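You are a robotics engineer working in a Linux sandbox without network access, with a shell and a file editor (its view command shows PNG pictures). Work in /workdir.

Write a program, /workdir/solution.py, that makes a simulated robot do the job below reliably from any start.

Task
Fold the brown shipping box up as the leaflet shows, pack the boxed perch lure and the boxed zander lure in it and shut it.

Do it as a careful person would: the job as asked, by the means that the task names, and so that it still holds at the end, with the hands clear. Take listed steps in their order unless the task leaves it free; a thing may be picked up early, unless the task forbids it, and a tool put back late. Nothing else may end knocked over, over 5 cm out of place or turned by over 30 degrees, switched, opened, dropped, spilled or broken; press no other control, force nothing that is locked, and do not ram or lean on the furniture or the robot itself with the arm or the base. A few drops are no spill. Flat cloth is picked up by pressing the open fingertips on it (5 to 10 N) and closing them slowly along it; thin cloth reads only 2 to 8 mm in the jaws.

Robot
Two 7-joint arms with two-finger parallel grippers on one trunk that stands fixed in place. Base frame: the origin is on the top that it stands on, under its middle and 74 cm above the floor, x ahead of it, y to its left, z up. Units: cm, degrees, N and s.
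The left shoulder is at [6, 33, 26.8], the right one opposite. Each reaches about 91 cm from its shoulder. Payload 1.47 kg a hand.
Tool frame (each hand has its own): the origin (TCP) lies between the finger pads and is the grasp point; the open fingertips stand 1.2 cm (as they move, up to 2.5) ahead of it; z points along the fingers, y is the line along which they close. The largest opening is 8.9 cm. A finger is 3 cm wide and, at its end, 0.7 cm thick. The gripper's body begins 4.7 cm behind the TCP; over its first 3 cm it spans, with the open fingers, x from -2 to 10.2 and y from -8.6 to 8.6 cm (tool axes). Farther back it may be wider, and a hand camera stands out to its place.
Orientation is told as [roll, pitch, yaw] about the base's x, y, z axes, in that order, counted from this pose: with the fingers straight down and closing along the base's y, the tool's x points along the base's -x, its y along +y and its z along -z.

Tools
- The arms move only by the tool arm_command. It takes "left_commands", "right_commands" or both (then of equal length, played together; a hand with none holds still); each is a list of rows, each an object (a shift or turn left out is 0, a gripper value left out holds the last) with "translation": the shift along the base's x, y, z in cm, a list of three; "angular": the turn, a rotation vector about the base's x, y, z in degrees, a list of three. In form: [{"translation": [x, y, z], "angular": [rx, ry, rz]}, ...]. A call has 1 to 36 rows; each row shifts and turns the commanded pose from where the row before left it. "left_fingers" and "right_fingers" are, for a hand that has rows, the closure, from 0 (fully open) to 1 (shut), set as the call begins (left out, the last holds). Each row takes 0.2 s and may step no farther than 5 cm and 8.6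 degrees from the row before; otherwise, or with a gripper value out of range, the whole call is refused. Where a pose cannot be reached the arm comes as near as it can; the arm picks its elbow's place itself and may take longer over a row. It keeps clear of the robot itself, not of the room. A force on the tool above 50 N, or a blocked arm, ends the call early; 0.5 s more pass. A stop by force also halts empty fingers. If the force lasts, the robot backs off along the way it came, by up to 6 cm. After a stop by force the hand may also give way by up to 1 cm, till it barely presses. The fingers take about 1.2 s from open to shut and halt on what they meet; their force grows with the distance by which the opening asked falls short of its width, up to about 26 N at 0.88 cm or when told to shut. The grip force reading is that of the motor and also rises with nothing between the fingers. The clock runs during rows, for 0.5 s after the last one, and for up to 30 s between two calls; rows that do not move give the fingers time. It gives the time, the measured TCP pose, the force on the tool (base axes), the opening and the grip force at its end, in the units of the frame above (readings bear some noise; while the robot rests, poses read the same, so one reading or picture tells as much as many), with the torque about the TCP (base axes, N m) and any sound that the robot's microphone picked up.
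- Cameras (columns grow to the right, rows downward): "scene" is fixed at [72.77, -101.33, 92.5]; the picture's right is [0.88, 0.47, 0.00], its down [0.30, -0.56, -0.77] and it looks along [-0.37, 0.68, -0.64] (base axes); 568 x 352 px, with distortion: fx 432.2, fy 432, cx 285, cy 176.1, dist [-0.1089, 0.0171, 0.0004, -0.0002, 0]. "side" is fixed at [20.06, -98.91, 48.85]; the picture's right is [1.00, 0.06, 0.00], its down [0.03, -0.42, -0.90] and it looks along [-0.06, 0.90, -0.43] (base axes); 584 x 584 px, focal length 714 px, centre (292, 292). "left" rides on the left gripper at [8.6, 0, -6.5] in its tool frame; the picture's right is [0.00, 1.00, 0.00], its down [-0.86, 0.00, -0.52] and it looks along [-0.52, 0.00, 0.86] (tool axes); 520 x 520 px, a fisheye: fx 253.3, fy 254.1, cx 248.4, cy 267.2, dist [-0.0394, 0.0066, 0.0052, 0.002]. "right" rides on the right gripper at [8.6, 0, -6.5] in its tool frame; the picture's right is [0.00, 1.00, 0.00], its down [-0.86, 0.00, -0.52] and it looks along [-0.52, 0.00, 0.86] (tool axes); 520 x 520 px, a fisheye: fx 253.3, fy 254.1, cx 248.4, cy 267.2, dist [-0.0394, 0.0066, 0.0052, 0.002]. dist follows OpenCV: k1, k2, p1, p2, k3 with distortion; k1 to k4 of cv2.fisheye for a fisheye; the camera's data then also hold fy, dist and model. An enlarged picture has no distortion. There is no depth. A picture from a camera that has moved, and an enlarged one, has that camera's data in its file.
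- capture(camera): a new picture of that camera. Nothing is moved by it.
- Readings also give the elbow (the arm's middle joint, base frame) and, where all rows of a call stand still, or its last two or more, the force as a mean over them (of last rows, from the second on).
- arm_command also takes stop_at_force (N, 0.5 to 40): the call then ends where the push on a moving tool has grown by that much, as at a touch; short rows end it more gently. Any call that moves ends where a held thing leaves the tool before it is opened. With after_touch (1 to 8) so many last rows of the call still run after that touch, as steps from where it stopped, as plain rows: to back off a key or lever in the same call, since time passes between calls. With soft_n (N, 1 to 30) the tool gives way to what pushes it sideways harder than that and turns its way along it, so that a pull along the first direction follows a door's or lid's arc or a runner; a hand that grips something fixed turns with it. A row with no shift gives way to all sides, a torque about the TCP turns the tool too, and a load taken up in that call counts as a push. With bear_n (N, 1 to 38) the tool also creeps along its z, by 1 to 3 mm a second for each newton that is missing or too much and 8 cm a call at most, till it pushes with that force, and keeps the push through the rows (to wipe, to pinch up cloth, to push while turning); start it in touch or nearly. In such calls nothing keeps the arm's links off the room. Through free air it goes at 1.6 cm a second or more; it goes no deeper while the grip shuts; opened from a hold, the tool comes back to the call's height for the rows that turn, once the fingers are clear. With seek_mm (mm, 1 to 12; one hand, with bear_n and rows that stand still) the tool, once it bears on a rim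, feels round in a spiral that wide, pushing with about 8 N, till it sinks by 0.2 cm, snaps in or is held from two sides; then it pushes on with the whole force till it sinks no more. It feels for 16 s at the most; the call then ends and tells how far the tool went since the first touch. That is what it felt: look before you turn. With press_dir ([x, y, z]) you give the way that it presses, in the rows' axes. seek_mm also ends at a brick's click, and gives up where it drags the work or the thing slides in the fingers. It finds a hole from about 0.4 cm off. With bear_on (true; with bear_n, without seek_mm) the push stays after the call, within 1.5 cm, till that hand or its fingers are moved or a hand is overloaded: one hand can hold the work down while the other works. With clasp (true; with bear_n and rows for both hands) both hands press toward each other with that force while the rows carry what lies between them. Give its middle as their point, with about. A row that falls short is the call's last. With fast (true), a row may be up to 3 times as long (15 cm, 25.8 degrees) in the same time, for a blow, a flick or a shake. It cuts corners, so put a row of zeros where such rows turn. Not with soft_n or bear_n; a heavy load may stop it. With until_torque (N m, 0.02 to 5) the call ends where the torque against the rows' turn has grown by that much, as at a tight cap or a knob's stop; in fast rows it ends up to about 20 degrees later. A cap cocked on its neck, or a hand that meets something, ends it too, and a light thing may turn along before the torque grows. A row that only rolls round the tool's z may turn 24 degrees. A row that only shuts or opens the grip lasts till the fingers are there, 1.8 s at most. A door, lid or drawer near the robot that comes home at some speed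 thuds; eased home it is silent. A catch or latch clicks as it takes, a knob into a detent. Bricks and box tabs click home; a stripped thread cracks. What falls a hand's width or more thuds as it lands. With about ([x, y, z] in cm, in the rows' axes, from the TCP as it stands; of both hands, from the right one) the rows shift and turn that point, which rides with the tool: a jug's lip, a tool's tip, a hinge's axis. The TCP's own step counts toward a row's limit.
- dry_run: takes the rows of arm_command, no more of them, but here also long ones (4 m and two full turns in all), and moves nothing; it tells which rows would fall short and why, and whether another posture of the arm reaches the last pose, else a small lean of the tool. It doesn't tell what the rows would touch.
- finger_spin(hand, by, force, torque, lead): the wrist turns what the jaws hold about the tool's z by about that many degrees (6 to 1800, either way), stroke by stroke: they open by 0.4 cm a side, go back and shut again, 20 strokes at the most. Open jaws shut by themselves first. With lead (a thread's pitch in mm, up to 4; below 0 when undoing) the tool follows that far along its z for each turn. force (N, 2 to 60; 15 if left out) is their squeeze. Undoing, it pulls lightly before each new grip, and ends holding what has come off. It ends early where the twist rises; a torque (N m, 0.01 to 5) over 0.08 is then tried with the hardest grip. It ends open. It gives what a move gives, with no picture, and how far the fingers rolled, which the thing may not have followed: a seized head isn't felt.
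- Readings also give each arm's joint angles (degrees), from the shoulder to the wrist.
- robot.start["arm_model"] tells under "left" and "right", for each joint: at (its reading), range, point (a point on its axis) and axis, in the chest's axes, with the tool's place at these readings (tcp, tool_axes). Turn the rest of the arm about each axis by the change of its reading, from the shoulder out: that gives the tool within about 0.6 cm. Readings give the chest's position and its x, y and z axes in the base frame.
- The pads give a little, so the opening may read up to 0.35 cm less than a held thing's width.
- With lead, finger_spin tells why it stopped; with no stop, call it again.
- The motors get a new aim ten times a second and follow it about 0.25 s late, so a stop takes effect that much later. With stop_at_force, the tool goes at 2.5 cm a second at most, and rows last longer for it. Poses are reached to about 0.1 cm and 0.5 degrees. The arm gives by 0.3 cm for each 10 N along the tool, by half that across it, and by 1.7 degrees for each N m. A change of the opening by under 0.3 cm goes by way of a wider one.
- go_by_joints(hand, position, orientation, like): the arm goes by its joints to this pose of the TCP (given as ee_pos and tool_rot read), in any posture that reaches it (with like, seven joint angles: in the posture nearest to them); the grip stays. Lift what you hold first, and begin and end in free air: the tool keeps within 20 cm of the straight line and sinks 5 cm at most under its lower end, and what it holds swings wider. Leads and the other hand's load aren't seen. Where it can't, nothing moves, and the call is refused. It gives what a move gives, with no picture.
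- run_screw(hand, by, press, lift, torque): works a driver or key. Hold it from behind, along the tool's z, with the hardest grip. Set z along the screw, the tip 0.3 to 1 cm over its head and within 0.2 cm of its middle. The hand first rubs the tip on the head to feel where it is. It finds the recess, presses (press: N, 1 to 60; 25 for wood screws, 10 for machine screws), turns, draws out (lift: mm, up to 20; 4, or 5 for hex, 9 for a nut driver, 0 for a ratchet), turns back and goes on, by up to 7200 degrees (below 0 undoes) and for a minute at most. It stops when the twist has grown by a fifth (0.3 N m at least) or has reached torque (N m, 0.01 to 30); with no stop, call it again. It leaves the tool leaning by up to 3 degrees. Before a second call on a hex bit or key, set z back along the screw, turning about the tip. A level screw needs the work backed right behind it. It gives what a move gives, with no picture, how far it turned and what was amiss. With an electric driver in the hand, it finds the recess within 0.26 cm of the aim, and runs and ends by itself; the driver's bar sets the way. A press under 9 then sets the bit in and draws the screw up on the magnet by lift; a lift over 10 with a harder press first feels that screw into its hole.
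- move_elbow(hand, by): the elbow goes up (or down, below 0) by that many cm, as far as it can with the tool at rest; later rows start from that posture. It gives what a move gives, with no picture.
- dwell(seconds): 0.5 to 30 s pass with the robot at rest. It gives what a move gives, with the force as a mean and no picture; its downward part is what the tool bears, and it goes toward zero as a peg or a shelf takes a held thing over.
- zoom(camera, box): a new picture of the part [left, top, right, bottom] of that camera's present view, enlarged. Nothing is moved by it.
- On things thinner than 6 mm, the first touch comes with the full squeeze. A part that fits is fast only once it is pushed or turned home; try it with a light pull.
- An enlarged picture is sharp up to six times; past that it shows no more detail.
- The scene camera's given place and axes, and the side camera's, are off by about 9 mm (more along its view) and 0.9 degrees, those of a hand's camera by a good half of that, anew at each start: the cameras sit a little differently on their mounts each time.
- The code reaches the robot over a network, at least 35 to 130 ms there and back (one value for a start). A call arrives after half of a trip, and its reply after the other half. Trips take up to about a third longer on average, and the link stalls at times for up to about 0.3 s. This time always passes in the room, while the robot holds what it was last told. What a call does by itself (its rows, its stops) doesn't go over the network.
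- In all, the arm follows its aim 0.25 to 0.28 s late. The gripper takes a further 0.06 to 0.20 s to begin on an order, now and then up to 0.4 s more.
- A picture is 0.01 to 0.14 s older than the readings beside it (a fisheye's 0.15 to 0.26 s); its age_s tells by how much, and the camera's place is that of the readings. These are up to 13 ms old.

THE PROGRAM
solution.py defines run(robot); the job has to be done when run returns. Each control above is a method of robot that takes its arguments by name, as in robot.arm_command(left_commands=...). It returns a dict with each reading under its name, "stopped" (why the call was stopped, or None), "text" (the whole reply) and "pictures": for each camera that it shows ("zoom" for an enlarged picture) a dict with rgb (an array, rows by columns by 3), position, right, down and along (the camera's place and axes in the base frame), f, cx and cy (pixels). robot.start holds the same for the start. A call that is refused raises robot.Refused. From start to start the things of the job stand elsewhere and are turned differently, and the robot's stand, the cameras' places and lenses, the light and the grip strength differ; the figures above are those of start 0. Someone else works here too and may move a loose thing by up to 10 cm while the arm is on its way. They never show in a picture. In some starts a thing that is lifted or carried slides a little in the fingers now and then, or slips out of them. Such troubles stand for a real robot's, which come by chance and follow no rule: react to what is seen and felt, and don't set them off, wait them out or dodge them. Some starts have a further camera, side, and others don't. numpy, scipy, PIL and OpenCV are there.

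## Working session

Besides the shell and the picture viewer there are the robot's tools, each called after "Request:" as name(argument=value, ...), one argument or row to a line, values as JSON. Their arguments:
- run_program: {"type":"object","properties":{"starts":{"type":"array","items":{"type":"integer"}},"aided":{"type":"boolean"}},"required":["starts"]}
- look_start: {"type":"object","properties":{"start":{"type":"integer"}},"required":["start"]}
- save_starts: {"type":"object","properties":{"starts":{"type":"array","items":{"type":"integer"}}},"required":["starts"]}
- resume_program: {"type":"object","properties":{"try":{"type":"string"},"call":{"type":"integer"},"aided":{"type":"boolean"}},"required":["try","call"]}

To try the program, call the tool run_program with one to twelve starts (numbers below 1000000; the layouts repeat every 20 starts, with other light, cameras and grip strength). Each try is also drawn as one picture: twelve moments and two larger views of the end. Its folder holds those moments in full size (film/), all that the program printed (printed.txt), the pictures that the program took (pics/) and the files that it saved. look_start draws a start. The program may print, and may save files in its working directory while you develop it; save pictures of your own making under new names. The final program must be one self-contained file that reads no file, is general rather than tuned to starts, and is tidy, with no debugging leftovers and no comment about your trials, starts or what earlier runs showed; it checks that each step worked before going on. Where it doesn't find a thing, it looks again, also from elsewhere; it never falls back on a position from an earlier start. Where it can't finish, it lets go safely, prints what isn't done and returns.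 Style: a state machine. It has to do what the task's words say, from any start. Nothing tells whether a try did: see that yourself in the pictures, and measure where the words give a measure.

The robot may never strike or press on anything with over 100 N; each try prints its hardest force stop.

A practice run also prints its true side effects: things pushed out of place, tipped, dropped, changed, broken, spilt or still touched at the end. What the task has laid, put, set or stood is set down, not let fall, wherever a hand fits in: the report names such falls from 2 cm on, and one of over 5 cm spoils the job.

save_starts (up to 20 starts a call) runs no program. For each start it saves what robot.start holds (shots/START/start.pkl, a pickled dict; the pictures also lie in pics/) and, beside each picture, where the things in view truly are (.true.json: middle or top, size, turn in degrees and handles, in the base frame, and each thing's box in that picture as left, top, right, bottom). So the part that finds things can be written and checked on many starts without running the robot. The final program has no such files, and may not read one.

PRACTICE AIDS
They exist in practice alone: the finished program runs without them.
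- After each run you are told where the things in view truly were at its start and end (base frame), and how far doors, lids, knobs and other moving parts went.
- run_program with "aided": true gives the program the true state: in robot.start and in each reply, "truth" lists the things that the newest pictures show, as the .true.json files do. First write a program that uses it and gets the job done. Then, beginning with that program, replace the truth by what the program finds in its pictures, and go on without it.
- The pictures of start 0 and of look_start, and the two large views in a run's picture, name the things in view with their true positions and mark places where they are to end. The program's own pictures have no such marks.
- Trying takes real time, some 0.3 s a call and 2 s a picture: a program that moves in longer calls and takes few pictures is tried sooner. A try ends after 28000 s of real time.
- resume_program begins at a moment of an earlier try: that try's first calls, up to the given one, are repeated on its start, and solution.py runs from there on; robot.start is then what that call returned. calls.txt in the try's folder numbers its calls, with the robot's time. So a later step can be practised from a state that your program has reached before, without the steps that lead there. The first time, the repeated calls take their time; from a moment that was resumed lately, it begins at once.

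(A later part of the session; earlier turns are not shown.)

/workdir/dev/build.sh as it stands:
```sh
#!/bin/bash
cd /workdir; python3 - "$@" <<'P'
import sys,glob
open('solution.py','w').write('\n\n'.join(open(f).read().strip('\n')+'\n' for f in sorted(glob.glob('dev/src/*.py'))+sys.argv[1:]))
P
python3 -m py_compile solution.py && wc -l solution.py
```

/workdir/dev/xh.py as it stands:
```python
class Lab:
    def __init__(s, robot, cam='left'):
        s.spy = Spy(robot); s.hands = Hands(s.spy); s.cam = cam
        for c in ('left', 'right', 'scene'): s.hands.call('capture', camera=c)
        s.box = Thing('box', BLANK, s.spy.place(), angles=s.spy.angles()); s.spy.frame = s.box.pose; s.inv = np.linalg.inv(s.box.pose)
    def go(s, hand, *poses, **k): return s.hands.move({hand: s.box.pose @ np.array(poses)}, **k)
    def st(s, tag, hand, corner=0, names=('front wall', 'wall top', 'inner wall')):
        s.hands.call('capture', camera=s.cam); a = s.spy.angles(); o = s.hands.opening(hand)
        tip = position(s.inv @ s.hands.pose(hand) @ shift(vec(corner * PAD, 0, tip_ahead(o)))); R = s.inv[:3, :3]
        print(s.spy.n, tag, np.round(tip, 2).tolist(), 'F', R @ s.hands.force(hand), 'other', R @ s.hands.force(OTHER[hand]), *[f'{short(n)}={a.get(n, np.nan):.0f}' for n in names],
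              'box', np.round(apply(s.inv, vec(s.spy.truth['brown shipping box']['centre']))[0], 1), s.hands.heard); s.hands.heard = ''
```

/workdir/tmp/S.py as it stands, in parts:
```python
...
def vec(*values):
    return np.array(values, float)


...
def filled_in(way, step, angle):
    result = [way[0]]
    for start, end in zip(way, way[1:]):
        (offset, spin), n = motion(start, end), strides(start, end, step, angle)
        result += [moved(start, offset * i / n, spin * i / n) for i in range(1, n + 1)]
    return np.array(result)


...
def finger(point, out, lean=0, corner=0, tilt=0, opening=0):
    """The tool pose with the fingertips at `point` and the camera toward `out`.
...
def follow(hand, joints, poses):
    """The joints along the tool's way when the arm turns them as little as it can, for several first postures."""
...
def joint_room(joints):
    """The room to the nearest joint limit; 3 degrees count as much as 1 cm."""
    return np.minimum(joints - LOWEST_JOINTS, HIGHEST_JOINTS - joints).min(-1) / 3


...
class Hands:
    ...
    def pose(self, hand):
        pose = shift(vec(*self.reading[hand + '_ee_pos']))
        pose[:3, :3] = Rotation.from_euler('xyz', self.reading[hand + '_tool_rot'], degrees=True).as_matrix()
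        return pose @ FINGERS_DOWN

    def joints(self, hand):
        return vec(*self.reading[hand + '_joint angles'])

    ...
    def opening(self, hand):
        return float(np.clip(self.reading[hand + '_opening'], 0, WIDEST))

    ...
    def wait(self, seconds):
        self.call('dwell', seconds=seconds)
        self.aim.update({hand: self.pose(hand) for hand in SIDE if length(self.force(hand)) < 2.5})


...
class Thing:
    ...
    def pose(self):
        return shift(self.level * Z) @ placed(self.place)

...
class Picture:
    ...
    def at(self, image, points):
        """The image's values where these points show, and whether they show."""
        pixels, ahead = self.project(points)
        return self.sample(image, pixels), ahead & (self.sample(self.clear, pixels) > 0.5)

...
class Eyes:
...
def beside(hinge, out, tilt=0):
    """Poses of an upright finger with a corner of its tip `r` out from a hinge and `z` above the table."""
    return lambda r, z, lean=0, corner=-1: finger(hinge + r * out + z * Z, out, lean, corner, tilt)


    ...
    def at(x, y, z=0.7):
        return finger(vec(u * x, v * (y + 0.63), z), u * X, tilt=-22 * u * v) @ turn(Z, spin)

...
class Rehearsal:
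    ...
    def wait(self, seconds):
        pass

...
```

```bash
cd /workdir/runs; sed -n 240,275p 054_start15/log.txt | cut -c1-200; echo; sed -n 305,345p 054_start0/log.txt | cut -c1-200; for s in 9 17; do echo == $s; grep -n -A45 "PLAY fold_front" 054_start$s/log.txt | head -52 | tail -40| cut -c1-180; done
```

```text
222   541 arm  l tip[-0.4  4.7  0.3] F[-8.8 -2.  32.7] o0.0 r* tip[  0.4 -20.2  -0. ] F[ 0.7 -1.8  3.1] o0.0  
223   542 arm  l tip[-0.4  4.7  0.3] F[-9.  -1.  32.4] o0.0 r* tip[  0.4 -19.9   0. ] F[ 0.4 -0.2 -0.2] o0.0  
224   543 arm  l tip[-0.4  4.7  0.3] F[-8.6 -1.1 32.9] o0.0 r* tip[  0.3 -19.7   0. ] F[0.5 0.1 0. ] o0.0  
225   545 arm  l tip[-0.4  4.7  0.3] F[-7.5 -1.5 31.5] o0.0 r* tip[  0.4 -19.3   0.1] F[ 0.3  0.4 -0.1] o0.0  
226   553 arm  l tip[-0.3  4.7  0.3] F[-7.3 -1.7 32.4] o0.0 r* tip[  0.5 -14.4   8.9] F[-0.  -0.5 -0.2] o0.0  
227   556 arm  l tip[-0.3  4.7  0.3] F[-7.1 -2.  31.4] o0.0 r* tip[ 0.8 -8.  10.1] F[-0.1 -0.3  0.8] o0.0  
228   564 arm  l tip[-0.3  4.7  0.3] F[-8.2 -2.7 33.9] o0.0 r* tip[ 1.1 -0.6  4.4] F[ 0.2 -0.3  0. ] o0.0  
229   567 arm  l tip[-0.3  4.8  0.3] F[-7.2 -1.7 34. ] o0.0 r* tip[ 1.1 -1.4  2.1] F[-0.  -0.6 -0.3] o0.0  
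230   568 arm  l tip[-0.3  4.7  0.3] F[-7.6 -1.7 33.3] o0.0 r* tip[ 1.  -1.8  0.9] F[ 0.1 -0.9 -0.7] o0.0  
231   575 arm  l tip[-0.2  4.6  0.3] F[-6.7 -3.  32.7] o0.0 r* tip[ 0.9 -4.5  1.6] F[ 2.4 10.9  0.4] o0.0  
232   576 arm  l tip[-0.2  4.6  0.3] F[-5.4 -3.2 32.6] o0.0 r* tip[ 0.9 -4.5  1.6] F[ 2.  11.4 -2.5] o0.0  
233   581 arm  l tip[-0.2  4.6  0.3] F[-6.  -3.3 32.9] o0.0 r* tip[ 1.  -2.8  1.6] F[-1.1 -0.4 -0.2] o0.0  
234   583 arm  l tip[-0.2  4.6  0.3] F[-4.5 -3.9 33.1] o0.0 r* tip[ 1.  -1.9  7.7] F[ 0.9 -0.6  0.6] o0.0  
235   584 arm  l tip[-0.2  4.6  0.3] F[-5.  -3.  32.3] o0.0 r* tip[ 0.9 -5.8  7.2] F[-0.4  0.5  0.4] o0.0  
236   588 arm  l tip[-0.2  4.6  0.3] F[-4.6 -4.  33.2] o0.0 r* tip[ 1.  -5.7  6.4] F[-3.  -3.9 15.2] o0.0 click, click 
237   589 arm  l tip[-0.2  4.6  0.3] F[-5.8 -3.7 33.1] o0.0 r* tip[ 1.  -6.   7.6] F[ 0.6  1.1 -0.2] o0.0  
238   590 arm  l tip[-0.2  4.6  0.3] F[-6.4 -3.6 32.8] o0.0 r* tip[  0.8 -10.   12.2] F[ 0.7 -0.6 -0.7] o0.0  
239   591 arm bear_n=5  l* tip[-0.5  4.7  0.4] F[2.5 0.6 5. ] o0.0  
240   593 arm  l* tip[-1.2  8.4 11.5] F[ 0.2 -0.4 -0.3] o0.0  
241   594 dwe   
243   594 look28 [ 42.5   2.5 -37. ] fw=90 iw=96 lbe=85 lfe=90 ls=89 rbe=87 rfe=90 rs=89 wt=83
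243   594 measure fw 88/90 iw 102/96
243   594 track box moved [ 0.1 -0.   0.2] error [0.3 0.1 0.3] quality 0.53 265 
243   594 PLAY slide_box   left .. at [ 42.8   2.6 323.3] score 5.9 cpu 214
244   626 go_  r* tip[ 15.9 -32.6  33. ] F[0.1 0.6 0.5] o0.0 q[-50 -44  32 126  22  93 110] dq1  
245   630 go_  l* tip[-0.  -6.3 12.1] F[ 0.  -0.2  0.3] o0.0 q[-76 -16 121 121  17  52  -2] dq5  
246   633 arm  l* tip[ 0.  -6.3 12.1] F[-0.5  0.   0.5] o3.6 r* tip[ 15.8 -32.6  34.2] F[-0.   0.2 -0.3] o8.9  
248   634 dwe   
250   634 look29 [ 42.5   2.5 -37. ] fw=90 iw=96 lbe=85 lfe=90 ls=89 rbe=87 rfe=90 rs=89 wt=83
250   634 track box moved [-0.2 -0.1  0.2] error [ 0.1 -0.1  0.5] quality 0.54 254 
251   635 arm  l* tip[-0.  -6.5 12.1] F[-0.2 -0.3  0.7] o3.6  
252   640 arm stop_at_force=6  l* tip[-0.  -6.5  3.1] F[ 1.5 -0.3  0.2] o3.6  
253   642 arm  l* tip[-0.  -6.5  3.1] F[-0.3 -0.5 -1.3] o0.9  
254   646 arm  l* tip[ -6.9 -26.9   3.1] F[ 0.3 -0.2 -0.8] o0.9  
255   648 arm  l* tip[ -6.9 -26.9   3.1] F[0.7 0.2 0.5] o3.5  
256   649 arm  l* tip[ -7.  -26.9  14.1] F[-0.5 -0.4 -0.4] o3.5  

287   646 arm bear_n=34  r* tip[-1.   4.3  0.3] F[13.1  1.4 34. ] o0.0  
288   647 dwe  r* tip[-1.   4.3  0.3] F[11.   2.5 32.8] o0.0  
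289   647 look39 [  32.9  -12.  -170. ] lbe=86 lfe=89 ls=85 rbe=88 rfe=87 rs=90
289   647 track box moved [-0.1  0.  -0.2] error [-0.  -0.1  0.4] quality 0.72 58 
290   652 arm stop_at_force=6  l* tip[  1.  -21.8   0.6] F[-0.1  0.2 -0.8] o0.0 r tip[-1.1  4.3  0.3] F[ 9.  2. 35.] o0.0  
291   654 arm stop_at_force=2  l* tip[  0.9 -21.7   0. ] F[0.1 0.1 0.6] o0.0 r tip[-1.1  4.3  0.3] F[ 9.7  2.  33.9] o0.0  (touch)
292   656 arm  l* tip[  0.9 -21.   -0. ] F[ 1.5 -6.4  9.1] o0.0 r tip[-1.2  4.3  0.3] F[ 8.8  1.9 33.7] o0.0  
293   657 arm  l* tip[  0.9 -21.   -0. ] F[ 1.2 -8.8 11. ] o0.0 r tip[-1.2  4.3  0.3] F[ 8.9  1.9 33. ] o0.0  
294   665 arm  l* tip[  0.9 -16.7   9.3] F[ 1.  -2.9  0.4] o0.0 r tip[-1.3  4.2  0.3] F[ 7.8  2.5 32.5] o0.0  
295   667 arm  l* tip[  0.9 -15.5  10.3] F[ 0.2 -1.5 -1.2] o0.0 r tip[-1.3  4.2  0.3] F[ 6.3  3.4 32.9] o0.0  
296   671 arm  l* tip[ 1.  -8.4 10.1] F[ 0.9 -2.1  2.1] o0.0 r tip[-1.3  4.2  0.3] F[ 6.9  1.9 32. ] o0.0  
297   679 arm  l* tip[ 0.9 -1.   4.4] F[0.3 0.5 3.1] o0.0 r tip[-1.3  4.2  0.3] F[ 6.2  2.  31.9] o0.0  
298   681 arm  l* tip[ 1.  -1.7  2.3] F[-0.8  2.5  2.4] o0.0 r tip[-1.3  4.2  0.3] F[ 6.3  1.9 31.6] o0.0  
299   682 arm  l* tip[ 1.  -2.1  0.9] F[0.1 1.6 1.1] o0.0 r tip[-1.3  4.2  0.3] F[ 5.2  2.  31.3] o0.0  
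300   689 arm  l* tip[ 1.  -4.3  1.8] F[-0.5 16.3  1.6] o0.0 r tip[-1.4  3.8  0.3] F[ 4.6 -9.  32.1] o0.0  
301   691 arm  l* tip[ 1.  -4.7  1.9] F[-0.9 17.5 -0.1] o0.0 r tip[-1.5  3.8  0.3] F[ 4.  -9.6 31.9] o0.0  
302   696 arm  l* tip[ 1.  -3.5  1.5] F[-0.6  0.  -0.5] o0.0 r tip[-1.5  3.8  0.3] F[ 3.2 -8.3 34.9] o0.0  
303   698 arm  l* tip[ 0.9 -2.7  7.6] F[-0.4  0.7  0. ] o0.0 r tip[-1.5  3.8  0.3] F[ 3.4 -8.1 34.6] o0.0  
304   699 arm  l* tip[ 0.9 -6.7  7.2] F[ 1.5 -0.6 -0.1] o0.0 r tip[-1.5  3.8  0.3] F[ 2.8 -8.  33.6] o0.0  
305   702 arm  l* tip[ 0.9 -6.5  6.6] F[ 5.8 -6.6 21.9] o0.0 r tip[-1.5  3.8  0.3] F[ 4.  -8.2 34.2] o0.0  
306   703 arm  l* tip[ 0.9 -6.6  7.5] F[ 0.5 -0.6  0.2] o0.0 r tip[-1.5  3.8  0.3] F[ 3.7 -8.  34.3] o0.0  
307   704 arm  l* tip[ 4.  -6.6  7.3] F[ 0.  -0.4 -0.4] o0.0 r tip[-1.5  3.8  0.3] F[ 2.9 -8.  34.6] o0.0  
308   708 arm  l* tip[ 3.9 -6.4  6.6] F[ 4.8 -5.5 19. ] o0.0 r tip[-1.5  3.9  0.3] F[ 2.9 -6.3 34.3] o0.0  
309   709 arm  l* tip[ 3.9 -6.6  7.7] F[ 0.6 -0.   0. ] o0.0 r tip[-1.5  3.9  0.3] F[ 2.8 -6.4 35.1] o0.0  
310   711 arm  l* tip[-3.9 -6.5  7.3] F[-0.6  0.1  0.4] o0.0 r tip[-1.5  3.9  0.3] F[ 3.  -7.1 33.8] o0.0  
311   715 arm  l* tip[-4.  -6.5  6.6] F[ 6.1 -7.  19.4] o0.0 r tip[-1.6  3.9  0.3] F[ 2.6 -6.7 33.5] o0.0  
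312   716 arm  l* tip[-4.1 -6.7  7.5] F[ 0.3 -0.3 -0.8] o0.0 r tip[-1.6  3.9  0.3] F[ 2.5 -6.3 34.1] o0.0  
313   717 arm  l* tip[  1.  -10.4  12. ] F[-0.2 -0.5  0.3] o0.0 r tip[-1.6  3.9  0.3] F[ 3.1 -5.1 34.5] o0.0  
314   718 arm bear_n=5  r* tip[-1.3  4.1  0.4] F[-2.6 -0.6  4.7] o0.0  
315   720 arm  r* tip[-0.8  8.1 10.9] F[-0.1  0.2  1.2] o0.0  
316   721 dwe   
318   721 look40 [  33.1  -11.8 -170. ] fw=90 iw=106 lbe=86 lfe=90 ls=88 rbe=88 rfe=90 rs=90 wt=70
318   721 measure fw 88/90 iw 102/106
318   721 track box moved [ 0.2 -0.1 -0.5] error [ 0.3 -0.2 -0.1] quality 0.52 249 BIG
318   721 Not done yet: fold the front wall.
318   721 Cannot go on: dev limit.
319   729 dwe   
320   731 arm  l* tip[  0.8 -10.5  14.6] F[-0.3  0.7  0.8] o0.0  
321   732 arm  r* tip[-0.5  8.2 15.1] F[-0.2  0.6  0.3] o0.0  
321   732 Not done: fold the front wall; crease the right wing; crease the left wing; crease the flap; raise the back wall; pack the perch lure; pack the zander lure; shut the lid.
322   733 dwe   
== 9
212-198   486 track box moved [ 0.1 -0.2  0.2] error [ 0.1 -0.2 -0.4] quality 0.58 56 
213-199   491 arm stop_at_force=6  l* tip[ -1.2 -21.7   0.7] F[-0.3  1.3  0.5] o0.0 r tip[0.6 4.3 0.3] F[ 9.8 -1.2 32.2] o0.0  
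214-200   493 arm stop_at_force=2  l* tip[ -1.2 -21.6  -0. ] F[-0.3  0.6  0.5] o0.0 r tip[0.5 4.3 0.3] F[10.  -1.8 32.8] o0.0  (touch)
215-201   495 arm  l* tip[ -1.2 -20.9   0. ] F[ 0.8 -8.3  6.3] o0.0 r tip[0.5 4.3 0.3] F[ 8.4 -1.1 31.6] o0.0  
216-202   503 arm  l* tip[ -1.3 -16.6   9.2] F[ 0.3 -3.   1.1] o0.0 r tip[0.4 4.4 0.3] F[ 8.   0.3 32.6] o0.0  
217-203   505 arm  l* tip[ -1.2 -15.2  10.2] F[-0.9 -1.5  0.2] o0.0 r tip[0.4 4.4 0.3] F[ 9.4  0.4 34. ] o0.0  
218-204   509 arm  l* tip[-1.2 -8.  10. ] F[ 1.2 -0.6  0. ] o0.0 r tip[0.4 4.4 0.3] F[ 7.6 -0.4 33.2] o0.0  
219-205   517 arm  l* tip[-1.2 -0.5  4.6] F[ 1.  -0.3  3. ] o0.0 r tip[0.3 4.4 0.3] F[ 6.  -0.  33.2] o0.0  
220-206   519 arm  l* tip[-1.1 -1.3  2.2] F[-0.7  1.   3.2] o0.0 r tip[0.3 4.4 0.3] F[ 6.2  0.1 32.9] o0.0  
221-207   520 arm  l* tip[-1.1 -1.7  0.9] F[0.2 1.5 1.8] o0.0 r tip[0.3 4.4 0.3] F[ 7.3  0.  32.5] o0.0  
222-208   527 arm  l* tip[-0.9 -3.9  1.9] F[ 1.6 16.4  1.4] o0.0 r tip[0.2 3.8 0.3] F[ 2.9 -8.7 33. ] o0.0  
223-209   529 arm  l* tip[-0.9 -4.2  2. ] F[ 1.3 17.9 -0.7] o0.0 r tip[0.2 3.8 0.3] F[  2.5 -10.5  34. ] o0.0  
224-210   534 arm  l* tip[-1.3 -3.1  1.6] F[0.8 2.2 0.2] o0.0 r tip[0.2 3.8 0.3] F[ 3.  -9.2 33.8] o0.0  
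225-211   540 arm  l* tip[-1.  -4.6  1.9] F[-1.4 16.1 -1.1] o0.0 r tip[0.2 3.8 0.3] F[ 2.5 -8.1 34.2] o0.0  
226-212   545 arm  l* tip[-1.1 -3.   1.5] F[-0.2 -0.1 -0.3] o0.0 r tip[0.2 3.9 0.3] F[ 3.1 -8.3 33.9] o0.0  
227-213   547 arm  l* tip[-1.  -2.1  7.6] F[0.6 0.3 0.5] o0.0 r tip[0.2 3.9 0.3] F[ 2.6 -9.2 33.6] o0.0  
228-214   548 arm  l* tip[-1.1 -6.1  7.3] F[ 0.5  0.6 -0.3] o0.0 r tip[0.2 3.9 0.3] F[ 4.  -9.3 34.8] o0.0  
229-215   552 arm  l* tip[-1.2 -6.   6.6] F[ 3.1 -4.3 13.6] o0.0 r tip[0.1 3.9 0.3] F[ 1.9 -7.8 33.8] o0.0  
230-216   553 arm  l* tip[-1.2 -6.2  7.5] F[0.1 0.4 0.9] o0.0 r tip[0.1 3.9 0.3] F[ 2.7 -7.7 33.3] o0.0  
231-217   554 arm  l* tip[ 3.9 -6.1  7.2] F[-0.5  0.1 -0.7] o0.0 r tip[0.1 3.9 0.3] F[ 2.6 -7.9 33.5] o0.0  
232-218   558 arm  l* tip[ 3.9 -6.   6.6] F[ 3.3 -4.7 15.1] o0.0 r tip[0.1 4.  0.3] F[ 1.3 -7.4 33.3] o0.0  
233-219   559 arm  l* tip[ 3.9 -6.1  7.4] F[-0.4  0.4 -0.3] o0.0 r tip[0.1 4.  0.3] F[ 1.6 -7.1 32.6] o0.0  
234-220   561 arm  l* tip[-4.2 -6.1  7.3] F[0.2 0.4 0. ] o0.0 r tip[0.1 4.  0.3] F[ 2.1 -7.2 32.8] o0.0  
235-221   565 arm  l* tip[-4.2 -6.   6.6] F[ 4.8 -5.2 14.7] o0.0 r tip[0.1 4.  0.3] F[ 2.  -8.1 33.2] o0.0  
236-222   566 arm  l* tip[-4.  -6.1  7.5] F[-0.4  0.  -0.7] o0.0 r tip[0.1 4.  0.3] F[ 1.6 -6.7 32.1] o0.0  
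237-223   567 arm  l* tip[-1.2 -9.8 12. ] F[-1.  -0.5  0. ] o0.0 r tip[0.1 4.  0.3] F[ 2.7 -6.4 33.8] o0.0  
238-224   569 arm bear_n=5  r* tip[0.5 4.2 0.4] F[-2.3 -0.9  6. ] o0.0  
239-225   570 arm  r* tip[ 1.1  8.3 11.4] F[ 0.5 -0.1 -0.1] o0.0  
240-226   571 dwe   
241-228   571 look27 [  45.4  -15.  -162. ] fw=52 iw=60 lbe=88 lfe=86 ls=89 rbe=88 rfe=87 rs=88 wt=54
242-228   571 measure fw 44/52 iw 9/60
243-228   571 LOST the box was not found
244-228   571 track box moved [0. 0. 0.] error [ 0.3 -0.1 -0.9] quality 0.19 216 
245-228   571 Not done yet: fold the front wall.
246:228   571 PLAY fold_front fold the front wall [2] left .. at [ 45.7 -15.1 197.1] score 5.6 cpu 122
247-229   581 go_  l* tip[ -1.  -22.6   9.9] F[ 0.6 -0.8  0. ] o0.0 q[122  12 -85 134  18  46 132] dq2  
248-230   583 go_  r* tip[ 3.1  5.7 11.9] F[ 0.7 -1.  -0.1] o0.0 q[-35 -15  45 144  34  44  59] dq2  
249-232   585 dwe   
250-234   585 look28 [  45.4  -15.  -162. ] fw=52 iw=60 lbe=88 lfe=86 ls=89 rbe=88 rfe=87 rs=88 wt=54
251-234   585 LOST the box was not found
== 17
244-228   596 arm stop_at_force=6  l* tip[  1.  -21.5   0.5] F[ 0.4  0.5 -0.4] o0.0 r tip[-1.2  4.6  0.3] F[ 9.   3.4 31.7] o0.0  
245-229   599 arm stop_at_force=2  l* tip[  1.  -21.5   0. ] F[ 0.5 -0.1  0.4] o0.0 r tip[-1.2  4.5  0.3] F[ 8.6  3.8 31.1] o0.0  (touch)
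246-230   601 arm  l* tip[  1.  -20.9  -0. ] F[ -1.5 -11.8   2.6] o0.0 r tip[-1.2  4.6  0.3] F[ 8.1  3.5 33.8] o0.0  
247-231   609 arm  l* tip[  0.9 -16.5   9.3] F[-1.1 -3.1  1. ] o0.0 r tip[-1.3  4.6  0.3] F[ 7.3  3.9 33.5] o0.0  
248-232   610 arm  l* tip[  0.9 -15.1  10.4] F[-1.3 -2.9  1.3] o0.0 r tip[-1.3  4.6  0.3] F[ 6.5  5.1 33.4] o0.0  
249-233   614 arm  l* tip[ 1.1 -7.9 10. ] F[-0.3 -1.9  1.1] o0.0 r tip[-1.3  4.6  0.3] F[ 7.   3.7 33.2] o0.0  
250-234   622 arm  l* tip[ 1.  -0.4  4.4] F[ 0.7 -0.   3. ] o0.0 r tip[-1.3  4.6  0.3] F[ 5.6  2.8 32.9] o0.0  
251-235   624 arm  l* tip[ 0.9 -1.1  2.3] F[-1.7  1.4  3.2] o0.0 r tip[-1.3  4.5  0.3] F[ 6.   2.7 32.6] o0.0  
252-236   626 arm  l* tip[ 1.  -1.5  0.8] F[0.7 3.3 1.5] o0.0 r tip[-1.3  4.5  0.3] F[ 6.5  3.3 32.3] o0.0  
253-237   632 arm  l* tip[ 0.9 -3.7  2.1] F[-2.6 19.6  0.8] o0.0 r tip[-1.6  4.   0.3] F[ 5.  -7.3 33.8] o0.0  
254-238   634 arm  l* tip[ 0.9 -4.1  2.2] F[-1.  19.2  3.8] o0.0 r tip[-1.6  3.9  0.3] F[ 4.  -9.2 33.6] o0.0  
255-239   639 arm  l* tip[ 0.9 -3.4  1.5] F[-0.5  1.5  0.7] o0.0 r tip[-1.6  3.9  0.3] F[ 4.6 -8.3 34.1] o0.0  
256-240   645 arm  l* tip[ 1.  -4.8  2. ] F[ 0.4 18.7  1.2] o0.0 r tip[-1.6  3.8  0.3] F[ 2.6 -9.5 32.3] o0.0  
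257-241   650 arm  l* tip[ 1.  -3.6  1.5] F[ 0.1  0.5 -0.2] o0.0 r tip[-1.6  3.9  0.3] F[ 2.  -9.6 33.7] o0.0  
258-242   652 arm  l* tip[ 0.9 -2.7  7.8] F[-0.2  0.2  0.1] o0.0 r tip[-1.7  3.9  0.3] F[ 1.7 -8.  33. ] o0.0  
259-243   653 arm  l* tip[ 1.  -6.5  7.3] F[ 0.3 -0.1  0.8] o0.0 r tip[-1.7  3.9  0.3] F[ 2.2 -8.3 33.5] o0.0  
260-244   657 arm  l* tip[ 0.9 -6.5  6.5] F[ 5.2 -6.9 18.5] o0.0 r tip[-1.7  3.9  0.3] F[ 2.8 -8.2 31.9] o0.0  
261-245   658 arm  l* tip[ 1.1 -6.4  7.6] F[-0.7  0.9 -0.3] o0.0 r tip[-1.7  3.9  0.3] F[ 3.  -8.  32.5] o0.0  
262-246   659 arm  l* tip[ 4.  -6.5  7.2] F[ 0.6  0.3 -0.4] o0.0 r tip[-1.7  4.   0.3] F[ 2.3 -7.9 32.5] o0.0  
263-247   662 arm  l* tip[ 4.  -6.3  6.4] F[ 5.2 -0.4 13.8] o0.0 r tip[-1.7  4.   0.3] F[ 2.3 -8.2 31.8] o0.0  
264-248   663 arm  l* tip[ 4.  -6.5  7.8] F[ 0.1 -0.7 -0.6] o0.0 r tip[-1.7  4.   0.3] F[ 2.4 -6.6 33.6] o0.0  
265-249   666 arm  l* tip[-4.1 -6.6  7.4] F[-0.4 -0.2 -0.4] o0.0 r tip[-1.7  4.   0.3] F[ 1.9 -7.  33.9] o0.0  
266-250   669 arm  l* tip[-4.1 -6.2  6.6] F[ 1.6  1.5 10.8] o0.0 r tip[-1.7  4.   0.3] F[ 2.3 -7.  31.7] o0.0  
267-251   670 arm  l* tip[-3.8 -6.5  7.7] F[ 0.1  0.3 -0.7] o0.0 r tip[-1.7  4.   0.3] F[ 2.2 -6.8 32.5] o0.0  
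268-252   671 arm  l* tip[  1.1 -10.1  12.1] F[-0.1  0.4 -0.4] o0.0 r tip[-1.7  4.   0.3] F[ 1.9 -6.4 33.1] o0.0  
269-253   673 arm bear_n=5  r* tip[-1.3  4.4  0.4] F[-1.9 -1.6  6. ] o0.0  
270-254   674 arm  r* tip[-0.8  8.4 11.2] F[ 0.1 -0.1  0.5] o0.0  
271-255   675 dwe   
272-257   675 look31 [ 36.6  -5.6 179. ] fw=50 iw=60 lbe=86 lfe=84 ls=86 rbe=84 rfe=87 rs=88 wt=53
273-257   675 measure fw 51/50 iw 25/60
274-257   675 track box moved [ 0.2 -0.1 -0.5] error [ 0.2 -0.2 -0.1] quality 0.40 218 
275-257   675 Not done yet: fold the front wall.
276:257   675 PLAY fold_front fold the front wall [1] left .. at [ 36.8  -5.8 178.9] score 7.7 cpu 210
277-258   686 go_  l* tip[  1.  -22.5  10. ] F[ 0.3 -0.3  0.3] o0.0 q[ 27 -15   1 151   1  44 117] dq1  
278-259   687 go_  r* tip[-1.   8.1 11.6] F[-0.4 -1.   1.3] o0.0 q[ -9 -19  31 152  42  45  -8] dq3  
279-261   688 dwe   
280-263   688 look32 [ 36.6  -5.6 179. ] fw=50 iw=60 lbe=86 lfe=84 ls=86 rbe=84 rfe=87 rs=88 wt=53
281-263   688 LOST the box was not found
282-263   688 track box moved [0. 0. 0.] error [ 0.2 -0.2 -0.1] quality 0.37 173 
283-264   692 arm  l* tip[  1.  -22.5  10.1] F[-1.   0.6  1.3] o0.0 r* tip[-1.   8.  11.6] F[-0.6 -0.3 -0.8] o0.0  
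```

```bash
cd /workdir/dev; cat > x4.py <<'E'
def run(robot):
    L = Lab(robot); h = 'left'; at = beside(vec(1, -6.65, 0), -Y)
    L.st('start', h, 1)
    for r, z, lean in ((-2.5, .7, 6), (-1.8, 1.1, 2), (-1.1, 1.3, 0), (-.5, 1.4, 0), (0.2, 1.5, 0)):
        L.go(h, at(r, z, lean, 1), step=.12, rest=2); L.st(f'p{r}', h, 1)
    L.go(h, at(-2.2, 1.55, 0, 1), step=.15, rest=2); L.st('back', h, 1)
    L.go(h, at(-3, 2.5, 6, 1), at(-3, 7.5, 6, 1), step=1); L.st('up', h, 1)
    L.go(h, at(-0.35, 9, 0, 0), step=1)
    g = lambda z, s: finger(vec(1, -6.6, z), s * X)
    j = L.hands.joints(h); s = max((1, -1), key=lambda s: joint_room(follow(h, j[None], filled_in([L.hands.pose(h), L.box.pose @ g(9, s)], 2, 6))).min())
    L.go(h, g(9, s), opening={h: 6}); L.st('turned', h)
    L.go(h, g(1, s), step=1, stop_at_force=6); L.st('down', h)
    for o in (3, 2, 1.4, 0.8, 0):
        L.go(h, g(1, s), opening={h: o}, rest=4); L.st(f'pinch{o} {L.hands.opening(h)} {L.hands.reading[h + "_gripper_force"]}', h)
    L.hands.wait(2); L.st(f'wait {L.hands.opening(h)}', h)
    L.go(h, g(1, s), opening={h: 3}, rest=4); L.st('open', h)
    L.go(h, g(8, s)); L.go(h, g(8, s), opening={h: 0}, rest=4); L.st('over', h)
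    for z in (6.7, 6.4, 6.1, 5.8):
        L.go(h, g(z, s), step=.15, rest=2); L.st(f'z{z}', h)
    L.go(h, g(9, s)); L.st('up', h)
E
./build.sh dev/hook.py dev/xh.py dev/x4.py
```

```text
1934 solution.py
```

Request:
resume_program(
  try="054_start17",
  call=236,
  aided=true,
)

```text
start 17: the program ran to its end; ended at 678 s after 50 calls; force stops 0; side effects: lure box is still touched; picture: runs/055_start17/film.png
truly, at the start (base frame, cm): brown shipping box middle [18.7, 4.0, 0.2], turned 140.0 degrees; boxed perch lure middle [36.3, 44.1, 1.9], turned 76.0 degrees; brown shipping box inside top [18.6, 3.8, 0.3], turned 140.0 degrees; boxed zander lure middle [27.9, 46.1, 1.9], turned 76.0 degrees; brown shipping box left front ear middle [34.2, 3.0, 0.2], turned to -0.0 degrees (shut 90.0, open 0.0); order board middle [28.7, 45.9, 0.6], turned 76.0 degrees; brown shipping box left side middle [28.3, -4.1, 0.2], turned to -0.0 degrees (shut 90.0, open 0.0); boxed roach lure middle [19.6, 48.1, 1.9], turned 76.0 degrees; brown shipping box inner wall middle [29.3, 16.5, 0.2], turned to 0.0 degrees (shut 90.0, open 0.0); brown shipping box wall top middle [27.2, 14.0, 0.2], turned to 0.0 degrees (shut 90.0, open 0.0); brown shipping box front wall middle [25.0, 11.4, 0.2], turned to -0.0 degrees (shut 90.0, open 0.0); brown shipping box left back ear middle [22.3, -11.1, 0.2], turned to 0.0 degrees (shut 90.0, open 0.0); brown shipping box right front ear middle [15.2, 19.1, 0.2], turned to -0.0 degrees (shut 90.0, open 0.0)
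truly, at the end (base frame, cm): brown shipping box middle [36.9, -5.3, 0.1], turned -180.0 degrees; boxed perch lure middle [36.3, 44.1, 1.9], turned 76.0 degrees; brown shipping box inside top [36.9, -5.4, 0.3], turned -180.0 degrees; boxed zander lure middle [27.9, 46.1, 1.9], turned 76.0 degrees; brown shipping box back wall middle [36.9, -15.0, 0.2], turned to 0.3 degrees (shut 90.0, open 0.0); brown shipping box wall top middle [36.9, 1.1, 6.3], turned to 80.9 degrees (shut 90.0, open 0.0); brown shipping box left back ear middle [43.3, -11.8, 3.2], turned to 85.3 degrees (shut 90.0, open 0.0); brown shipping box right back ear middle [30.4, -11.9, 3.2], turned to 83.2 degrees (shut 90.0, open 0.0); brown shipping box inner wall middle [36.9, 0.7, 3.4], turned to 98.4 degrees (shut 90.0, open 0.0); brown shipping box front wall middle [36.9, 1.4, 3.2], turned to 89.6 degrees (shut 90.0, open 0.0); brown shipping box right front ear middle [30.4, 1.1, 3.2], turned to 89.6 degrees (shut 90.0, open 0.0); brown shipping box left side middle [46.3, -5.3, 3.2], turned to 89.8 degrees (shut 90.0, open 0.0); brown shipping box left front ear middle [43.3, 1.1, 3.2], turned to 89.6 degrees (shut 90.0, open 0.0); brown shipping box right side middle [27.4, -5.3, 3.2], turned to 89.8 degrees (shut 90.0, open 0.0); brown shipping box lid middle [36.9, -24.2, 0.2], turned to -0.3 degrees (shut 90.0, open 0.0); brown shipping box left lid wing middle [48.0, -24.5, 0.2], turned to 0.1 degrees (shut 90.0, open 0.0)
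truly, parts that move: brown shipping box left front ear turns from 90 (shut) to 0 (open) degrees: -0 at the start, -50.1 to 149.3 on the way, 89.6 at the end; brown shipping box left side turns from 90 (shut) to 0 (open) degrees: -0 at the start, -0 to 152.7 on the way, 89.8 at the end; brown shipping box inner wall turns from 90 (shut) to 0 (open) degrees: 0 at the start, 0 to 109.3 on the way, 98.4 at the end; brown shipping box wall top turns from 90 (shut) to 0 (open) degrees: 0 at the start, 0 to 98.2 on the way, 80.9 at the end; brown shipping box front wall turns from 90 (shut) to 0 (open) degrees: -0 at the start, -0.1 to 90.4 on the way, 89.6 at the end; brown shipping box left back ear turns from 90 (shut) to 0 (open) degrees: 0 at the start, -50 to 148.7 on the way, 85.3 at the end; brown shipping box right front ear turns from 90 (shut) to 0 (open) degrees: -0 at the start, -50 to 150 on the way, 89.6 at the end; brown shipping box right side turns from 90 (shut) to 0 (open) degrees: -0 at the start, -0 to 152.6 on the way, 89.8 at the end
 box [0.  0.  0.1] 
6 p-2.5 [1.13, -4.1, 0.69] F [0.9 5.  0.2] other [ 5.2  1.7 31.4] fw=89 wt=96 iw=65 box [-0.1 -0.1  0.1] 
8 p-1.8 [0.96, -4.48, 1.19] F [-0.7 11.6  0. ] other [ 6.1 -0.7 34.2] fw=89 wt=96 iw=66 box [-0.2 -0.2  0.1] 
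10 p-1.1 [0.96, -4.87, 1.5] F [-1.3 14.9 -0.2] other [ 4.6 -4.5 32.5] fw=89 wt=93 iw=69 box [-0.2 -0.4  0.1] 
12 p-0.5 [0.98, -5.47, 1.67] F [-0.3 16.2 -1.8] other [ 4.6 -6.  31.1] fw=89 wt=81 iw=87 box [-0.3 -0.5  0.1] 
14 p0.2 [0.95, -6.0, 1.79] F [-0.9 17.8  0. ] other [ 3.9 -7.1 34.2] fw=89 wt=73 iw=100 box [-0.3 -0.6  0.1] 
16 back [1.02, -4.7, 1.56] F [-0.2 -0.3 -0.5] other [ 3.9 -7.  33.9] fw=89 wt=72 iw=101 box [-0.3 -0.6  0.1] 
18 up [1.06, -3.98, 7.45] F [-0.3 -0.7 -0.5] other [ 3.7 -6.  34.4] fw=89 wt=72 iw=101 box [-0.3 -0.6  0.1] 
21 turned [0.97, -6.86, 9.18] F [0.9 0.1 0.4] other [ 3.7 -7.1 33.4] fw=89 wt=72 iw=100 box [-0.3 -0.6  0.1] 
23 down [0.82, -6.84, 1.29] F [0.6 0.1 0. ] other [ 3.2 -5.9 33.3] fw=89 wt=73 iw=100 box [-0.3 -0.6  0.1] 
25 pinch3 2.96 0.8 [0.83, -6.83, 0.92] F [-0.6  0.7  0.6] other [ 3.8 -5.5 34.4] fw=89 wt=75 iw=94 box [-0.3 -0.6  0.1] 
27 pinch2 2.05 2.4 [0.82, -6.57, 0.95] F [ 0.9  6.  -1.3] other [ 3.2 -6.8 34.1] fw=89 wt=77 iw=93 box [-0.3 -0.6  0.1] 
29 pinch1.4 1.64 6.6 [0.82, -6.58, 0.96] F [0.1 5.8 0.4] other [ 2.7 -5.9 33.6] fw=89 wt=73 iw=99 box [-0.3 -0.6  0.1] 
31 pinch0.8 1.06 10.3 [0.82, -6.86, 0.96] F [0.6 1.4 2.4] other [ 4.  -5.2 33.8] fw=90 wt=69 iw=109 box [-0.3 -0.6  0.1] 
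33 pinch0 0.91 23.7 [0.82, -6.92, 0.96] F [ 1.4 -1.   3.8] other [ 3.  -6.  33.6] fw=90 wt=71 iw=109 box [-0.3 -0.6  0.1] 
35 wait 0.91 [0.82, -6.91, 0.94] F [-0.  -1.3  1.4] other [ 2.5 -6.1 33.7] fw=90 wt=72 iw=108 box [-0.3 -0.6  0.1] 
37 open [1.03, -6.58, 0.95] F [ 0.2 -0.3  0.4] other [ 2.8 -6.2 34. ] fw=90 wt=76 iw=103 box [-0.3 -0.6  0.1] 
40 over [1.11, -6.51, 8.01] F [0. 0. 0.] other [ 2.4 -5.7 33.2] fw=90 wt=77 iw=102 box [-0.3 -0.5  0.1] 
42 z6.7 [1.17, -6.5, 6.69] F [-0.2  0.5  0. ] other [ 2.8 -6.2 33.5] fw=90 wt=77 iw=102 box [-0.3 -0.5  0.1] 
44 z6.4 [1.15, -6.47, 6.48] F [0.1 0.3 1.3] other [ 2.6 -6.6 33.2] fw=90 wt=80 iw=99 box [-0.4 -0.5  0.1] click, click
46 z6.1 [1.15, -6.42, 6.45] F [ 2.  -1.2  8.3] other [ 3.  -5.6 34.4] fw=90 wt=80 iw=99 box [-0.4 -0.5  0.1] 
48 z5.8 [1.13, -6.38, 6.46] F [ 1.  -1.7 11.7] other [ 3.4 -6.  33.1] fw=90 wt=81 iw=98 box [-0.4 -0.5  0.1] 
50 up [1.12, -6.61, 9.03] F [-0.3 -0.2 -0.3] other [ 2.5 -4.9 33.4] fw=90 wt=81 iw=98 box [-0.4 -0.5  0.1]
```

```bash
cd /workdir; cd dev; cat ed.py; cat p4.py | head -40; cat dry.py; cat fake.py
```

```text
def sub(p,*pairs):
    p='/workdir/dev/src/'+p; s=open(p).read()
    for a,b in pairs:
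        assert s.count(a)==1,(p,a,s.count(a)); s=s.replace(a,b)
    open(p,'w').write(s)
def between(p,start,end,new):
    p='/workdir/dev/src/'+p; s=open(p).read(); i=s.index(start); j=s.index(end,i) if end else len(s)
    open(p,'w').write(s[:i]+new+s[j:])
"""gripper-gripper and gripper-box clearances of every recipe, from fine point clouds"""
from dry import *
def cloud(o):
    P=[]; t=tip_ahead(o)-2.42
    def cub(x0,x1,y0,y1,z0,z1): P.append(block(*[np.linspace(a,b,max(2,int(abs(b-a)/.45)+1)) for a,b in((x0,x1),(y0,y1),(z0,z1))]))
    for z in np.arange(-15.3,-4.6,.5): k=(z+15.3)/10.6; cub(-3.7+1.4*k,3.7-1.4*k,-4.7-.4*k,4.7+.4*k,z,z+.01)
    cub(-3.7,3.7,-3.7,3.7,-25,-15.3); cub(-5.6,-3.3,-1.3,1.3,-12,-8.3); cub(7.5,10.9,-1.3,1.3,-10,-6.6)
    n=len(np.concatenate(P))
    for s in(1,-1):
        cub(-.8,.8,s*(o/2+.6),s*(o/2+1.35),-2.2+t,1.65+t)
        for k in np.linspace(0,1,8): cub(-.8,.8,s*(o/2+1.4+3.7*k-.5),s*(o/2+1.4+3.7*k),-1.7-1.9*k+t,-4.5)
        cub(-1.55,1.55,s*o/2,s*(o/2+.68),-1.5+t,2.42+t)
    return np.concatenate(P),n
box=Thing('box',BLANK,np.zeros(3))
for stage in stages():
    after=box.changed(**{k:v for st in stage for k,v in st.leaves.items()})
    for st in stage:
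        for i,r in enumerate(st.recipes):
            R=rehearse(r,box); M=R.moments; out=''
            C=[cloud(4.8 if o is None else o) for o in R.openings[:M.shape[1]]]
            if M.shape[1]>1:
                tree=cKDTree(C[1][0]); d=[tree.query(apply(np.linalg.inv(m[1])@m[0],C[0][0][::3]))[0].min() for m in M]; out=f'hands {min(d):.1f}@{np.argmin(d)}/{len(M)}'
            pts,own=BLANK.surface(after.angles if len(stage)>1 else box.angles,.4); names=np.array(BLANK.names)[own]
            keep=(pts[:,2]>1)&~np.isin(names,list(st.leaves)); 
            if keep.any():
              for k in range(M.shape[1]):
                tree=cKDTree(pts[keep]); q=[tree.query(apply(m[k],C[k][0])) for m in M]; j=np.argmin([a[0].min() for a in q]); p=q[j][0].argmin()
                out+=f' | {"WH"[k]} box {q[j][0][p]-.15:.1f}@{j} {names[keep][q[j][1][p]]} {C[k][0][p]}'
            print(st.name.ljust(28),i,out)
    box=after
"""kinematic dry run of the whole job with oracle eyes"""
import os; os.environ['OMP_NUM_THREADS']=os.environ['OPENBLAS_NUM_THREADS']='1'
from offline import *
np.set_printoptions(precision=1,suppress=True,linewidth=160)
class Kin:
    class Refused(Exception): pass
    def __init__(s,n):
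        s.start=pickle.load(open(f'/workdir/shots/{n}/start.pkl','rb')); s.q={h:vec(*s.start[h+'_joint angles']) for h in SIDE}
        s.cmd={h:tool_pose(h,s.q[h]) for h in SIDE}; s.o={h:8.9 for h in SIDE}; s.f={h:0 for h in SIDE}; s.t=0; s.job=None; s.worst={}; s.start=s.reply(); s.calls=0
    def reply(s,text=''):
        r={'stopped':None,'text':text,'clock':s.t}
        for h in SIDE:
            r[h+'_ee_pos']=position(s.cmd[h]); r[h+'_tool_rot']=Rotation.from_matrix((s.cmd[h]@FINGERS_DOWN)[:3,:3]).as_euler('xyz',degrees=True)
            r[h+'_joint angles']=s.q[h]; r[h+'_opening']=s.o[h]; r[h+'_force']=[0,0,s.f[h]]
        return r
    def watch(s,together):
        b={h:arm_balls(h,s.q[h]) for h in SIDE}
        v={'mutual':mutual_room(b['left'],b['right'],together)}
        for k,f in(('own',lambda h:own_room(b[h])),('room',lambda h:s.job.room.clearance(b[h],True)),('joint',lambda h:joint_room(s.q[h]))): v[k]=min(f(h) for h in SIDE)
        for k in v:
            if s.t>15 and v[k]<s.worst.get(k,(9,))[0]: s.worst[k]=(round(float(v[k]),1),s.job.step.name if s.job.step else '-',together)
    def arm_command(s,**k):
        rows={h:k[h+'_commands'] for h in SIDE if h+'_commands' in k}; s.calls+=1
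        for h in rows:
            s.f[h]=k.get('bear_n',0)
            if h+'_fingers' in k:
                w=8.9*(1-k[h+'_fingers']); s.o[h]=4.7 if w==0 and abs(s.o[h]-6.8)<.01 else w
        n=len(next(iter(rows.values()))); assert 0<n<=36
        for i in range(n):
            for h in rows:
                t,a=vec(*rows[h][i]['translation']),vec(*rows[h][i].get('angular',[0,0,0])); assert length(t)<=5 and length(a)<=8.6
                if length(t)+length(a)==0: continue
                s.cmd[h]=moved(s.cmd[h],t,a); q=follow(h,s.q[h][None],[s.cmd[h]])[0,0]
                if q[0]==180 or joint_room(q)<-1.5: print('   SHORT',h,s.q[h],q,t,a,i,n); s.cmd[h]=tool_pose(h,s.q[h]); return s.reply('out of reach')
                s.q[h]=q
            s.t+=max(.2,length(t)/2.5 if 'stop_at_force' in k else 0)
            if i%3==0: s.watch(True)
        s.t+=.7; return s.reply()
    def go_by_joints(s,hand,position,orientation,like):
        pose=shift(vec(*position)); pose[:3,:3]=Rotation.from_euler('xyz',orientation,degrees=True).as_matrix(); s.cmd[hand]=pose@FINGERS_DOWN; s.calls+=1
        q=follow(hand,vec(*like)[None],[s.cmd[hand]])[0,0]; s.t+=1+abs(q-s.q[hand]).max()/60
        for s.q[hand] in np.linspace(s.q[hand],q,12): s.watch(False)
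        s.f[hand]=0; return s.reply()
    def dry_run(s,**k): return {'text':''}
    def dwell(s,seconds): s.t+=seconds; s.calls+=1; return s.reply()
def dry(n):
    R=Kin(n); job=R.job=Job(R); M=pickle.load(open(f'/workdir/tmp/room{n}.pkl','rb')); T=survey.truth(n); e=job.eyes; pics=[0]
    def look(*c): R.t+=.5; pics[0]+=len(c) or 2; return []
    def search(thing,P,allowed=True):
        if thing.shape is CARD: t=T[f'boxed {thing.name} lure']; return thing.changed(vec(*t['centre'][:2],t['yaw']))
        if thing.shape is BOARD: t=T['order board']; return thing.changed(vec(*t['centre'][:2],t['yaw']))
        return thing.changed(M['box'])
    def chart(room,eyes,P,box,board):
        for k in ('off_table','tall','low','walls'): setattr(room,k,M[k])
    e.look=look; e.search=search; e.learn_table_colour=lambda P:0; e.fit=e.measure=lambda t,*a,**k:t; e.quality=lambda *a:(1,100); S.chart=chart
    play=job.play; t0=time.process_time(); log=[]
    def logged(plan,thing):
        if plan: 
            f=getattr(plan.recipe,'func',plan.recipe).__name__
            log.append((f"{f.split('_')[0].upper()}" if f in('slide_box','drag_blank') else ''.join(w[0] for w in job.step.name.split()[2:]) if f!='pick_case' else 'pick')+':'+plan.hands[0][0]+'!'*int(sum(j[5]<0 for j in plan.joints)))
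        play(plan,thing)
    job.play=logged; rel=job.relocate
    def relocate(*a):
        r=rel(*a); log[-1]+=str(tuple(np.round(wrap(job.box.place)).astype(int).tolist())).replace(' ',''); return r
    job.relocate=relocate
    S.print=lambda *a:None if str(a[0]).startswith('Done') else log.append('<<'+str(a[0])+'>>')
    job.run()
    print(n,f'cpu {time.process_time()-t0:.0f}s robot {R.t:.0f}s calls {R.calls} pics {pics[0]}',' '.join(log),'\n    ',{k:v for k,v in R.worst.items() if v[0]<-.3},flush=True)
    return job
if __name__=='__main__':
    for n in map(int,sys.argv[1:]): dry(n)
import pickle,numpy as np
class Fake:
    dry=1
    class Refused(Exception): pass
    def __init__(s,n,S):
        s.start=pickle.load(open(f'/workdir/shots/{n}/start.pkl','rb')); s.r=dict(s.start); s.n=0
    def go_by_joints(s,hand,position,orientation,like):
        s.r=dict(s.r); s.r.update({hand+'_ee_pos':position,hand+'_tool_rot':orientation,hand+'_joint angles':like,'stopped':None}); s.n+=1; return s.r
    def capture(s,camera): return s.r
```

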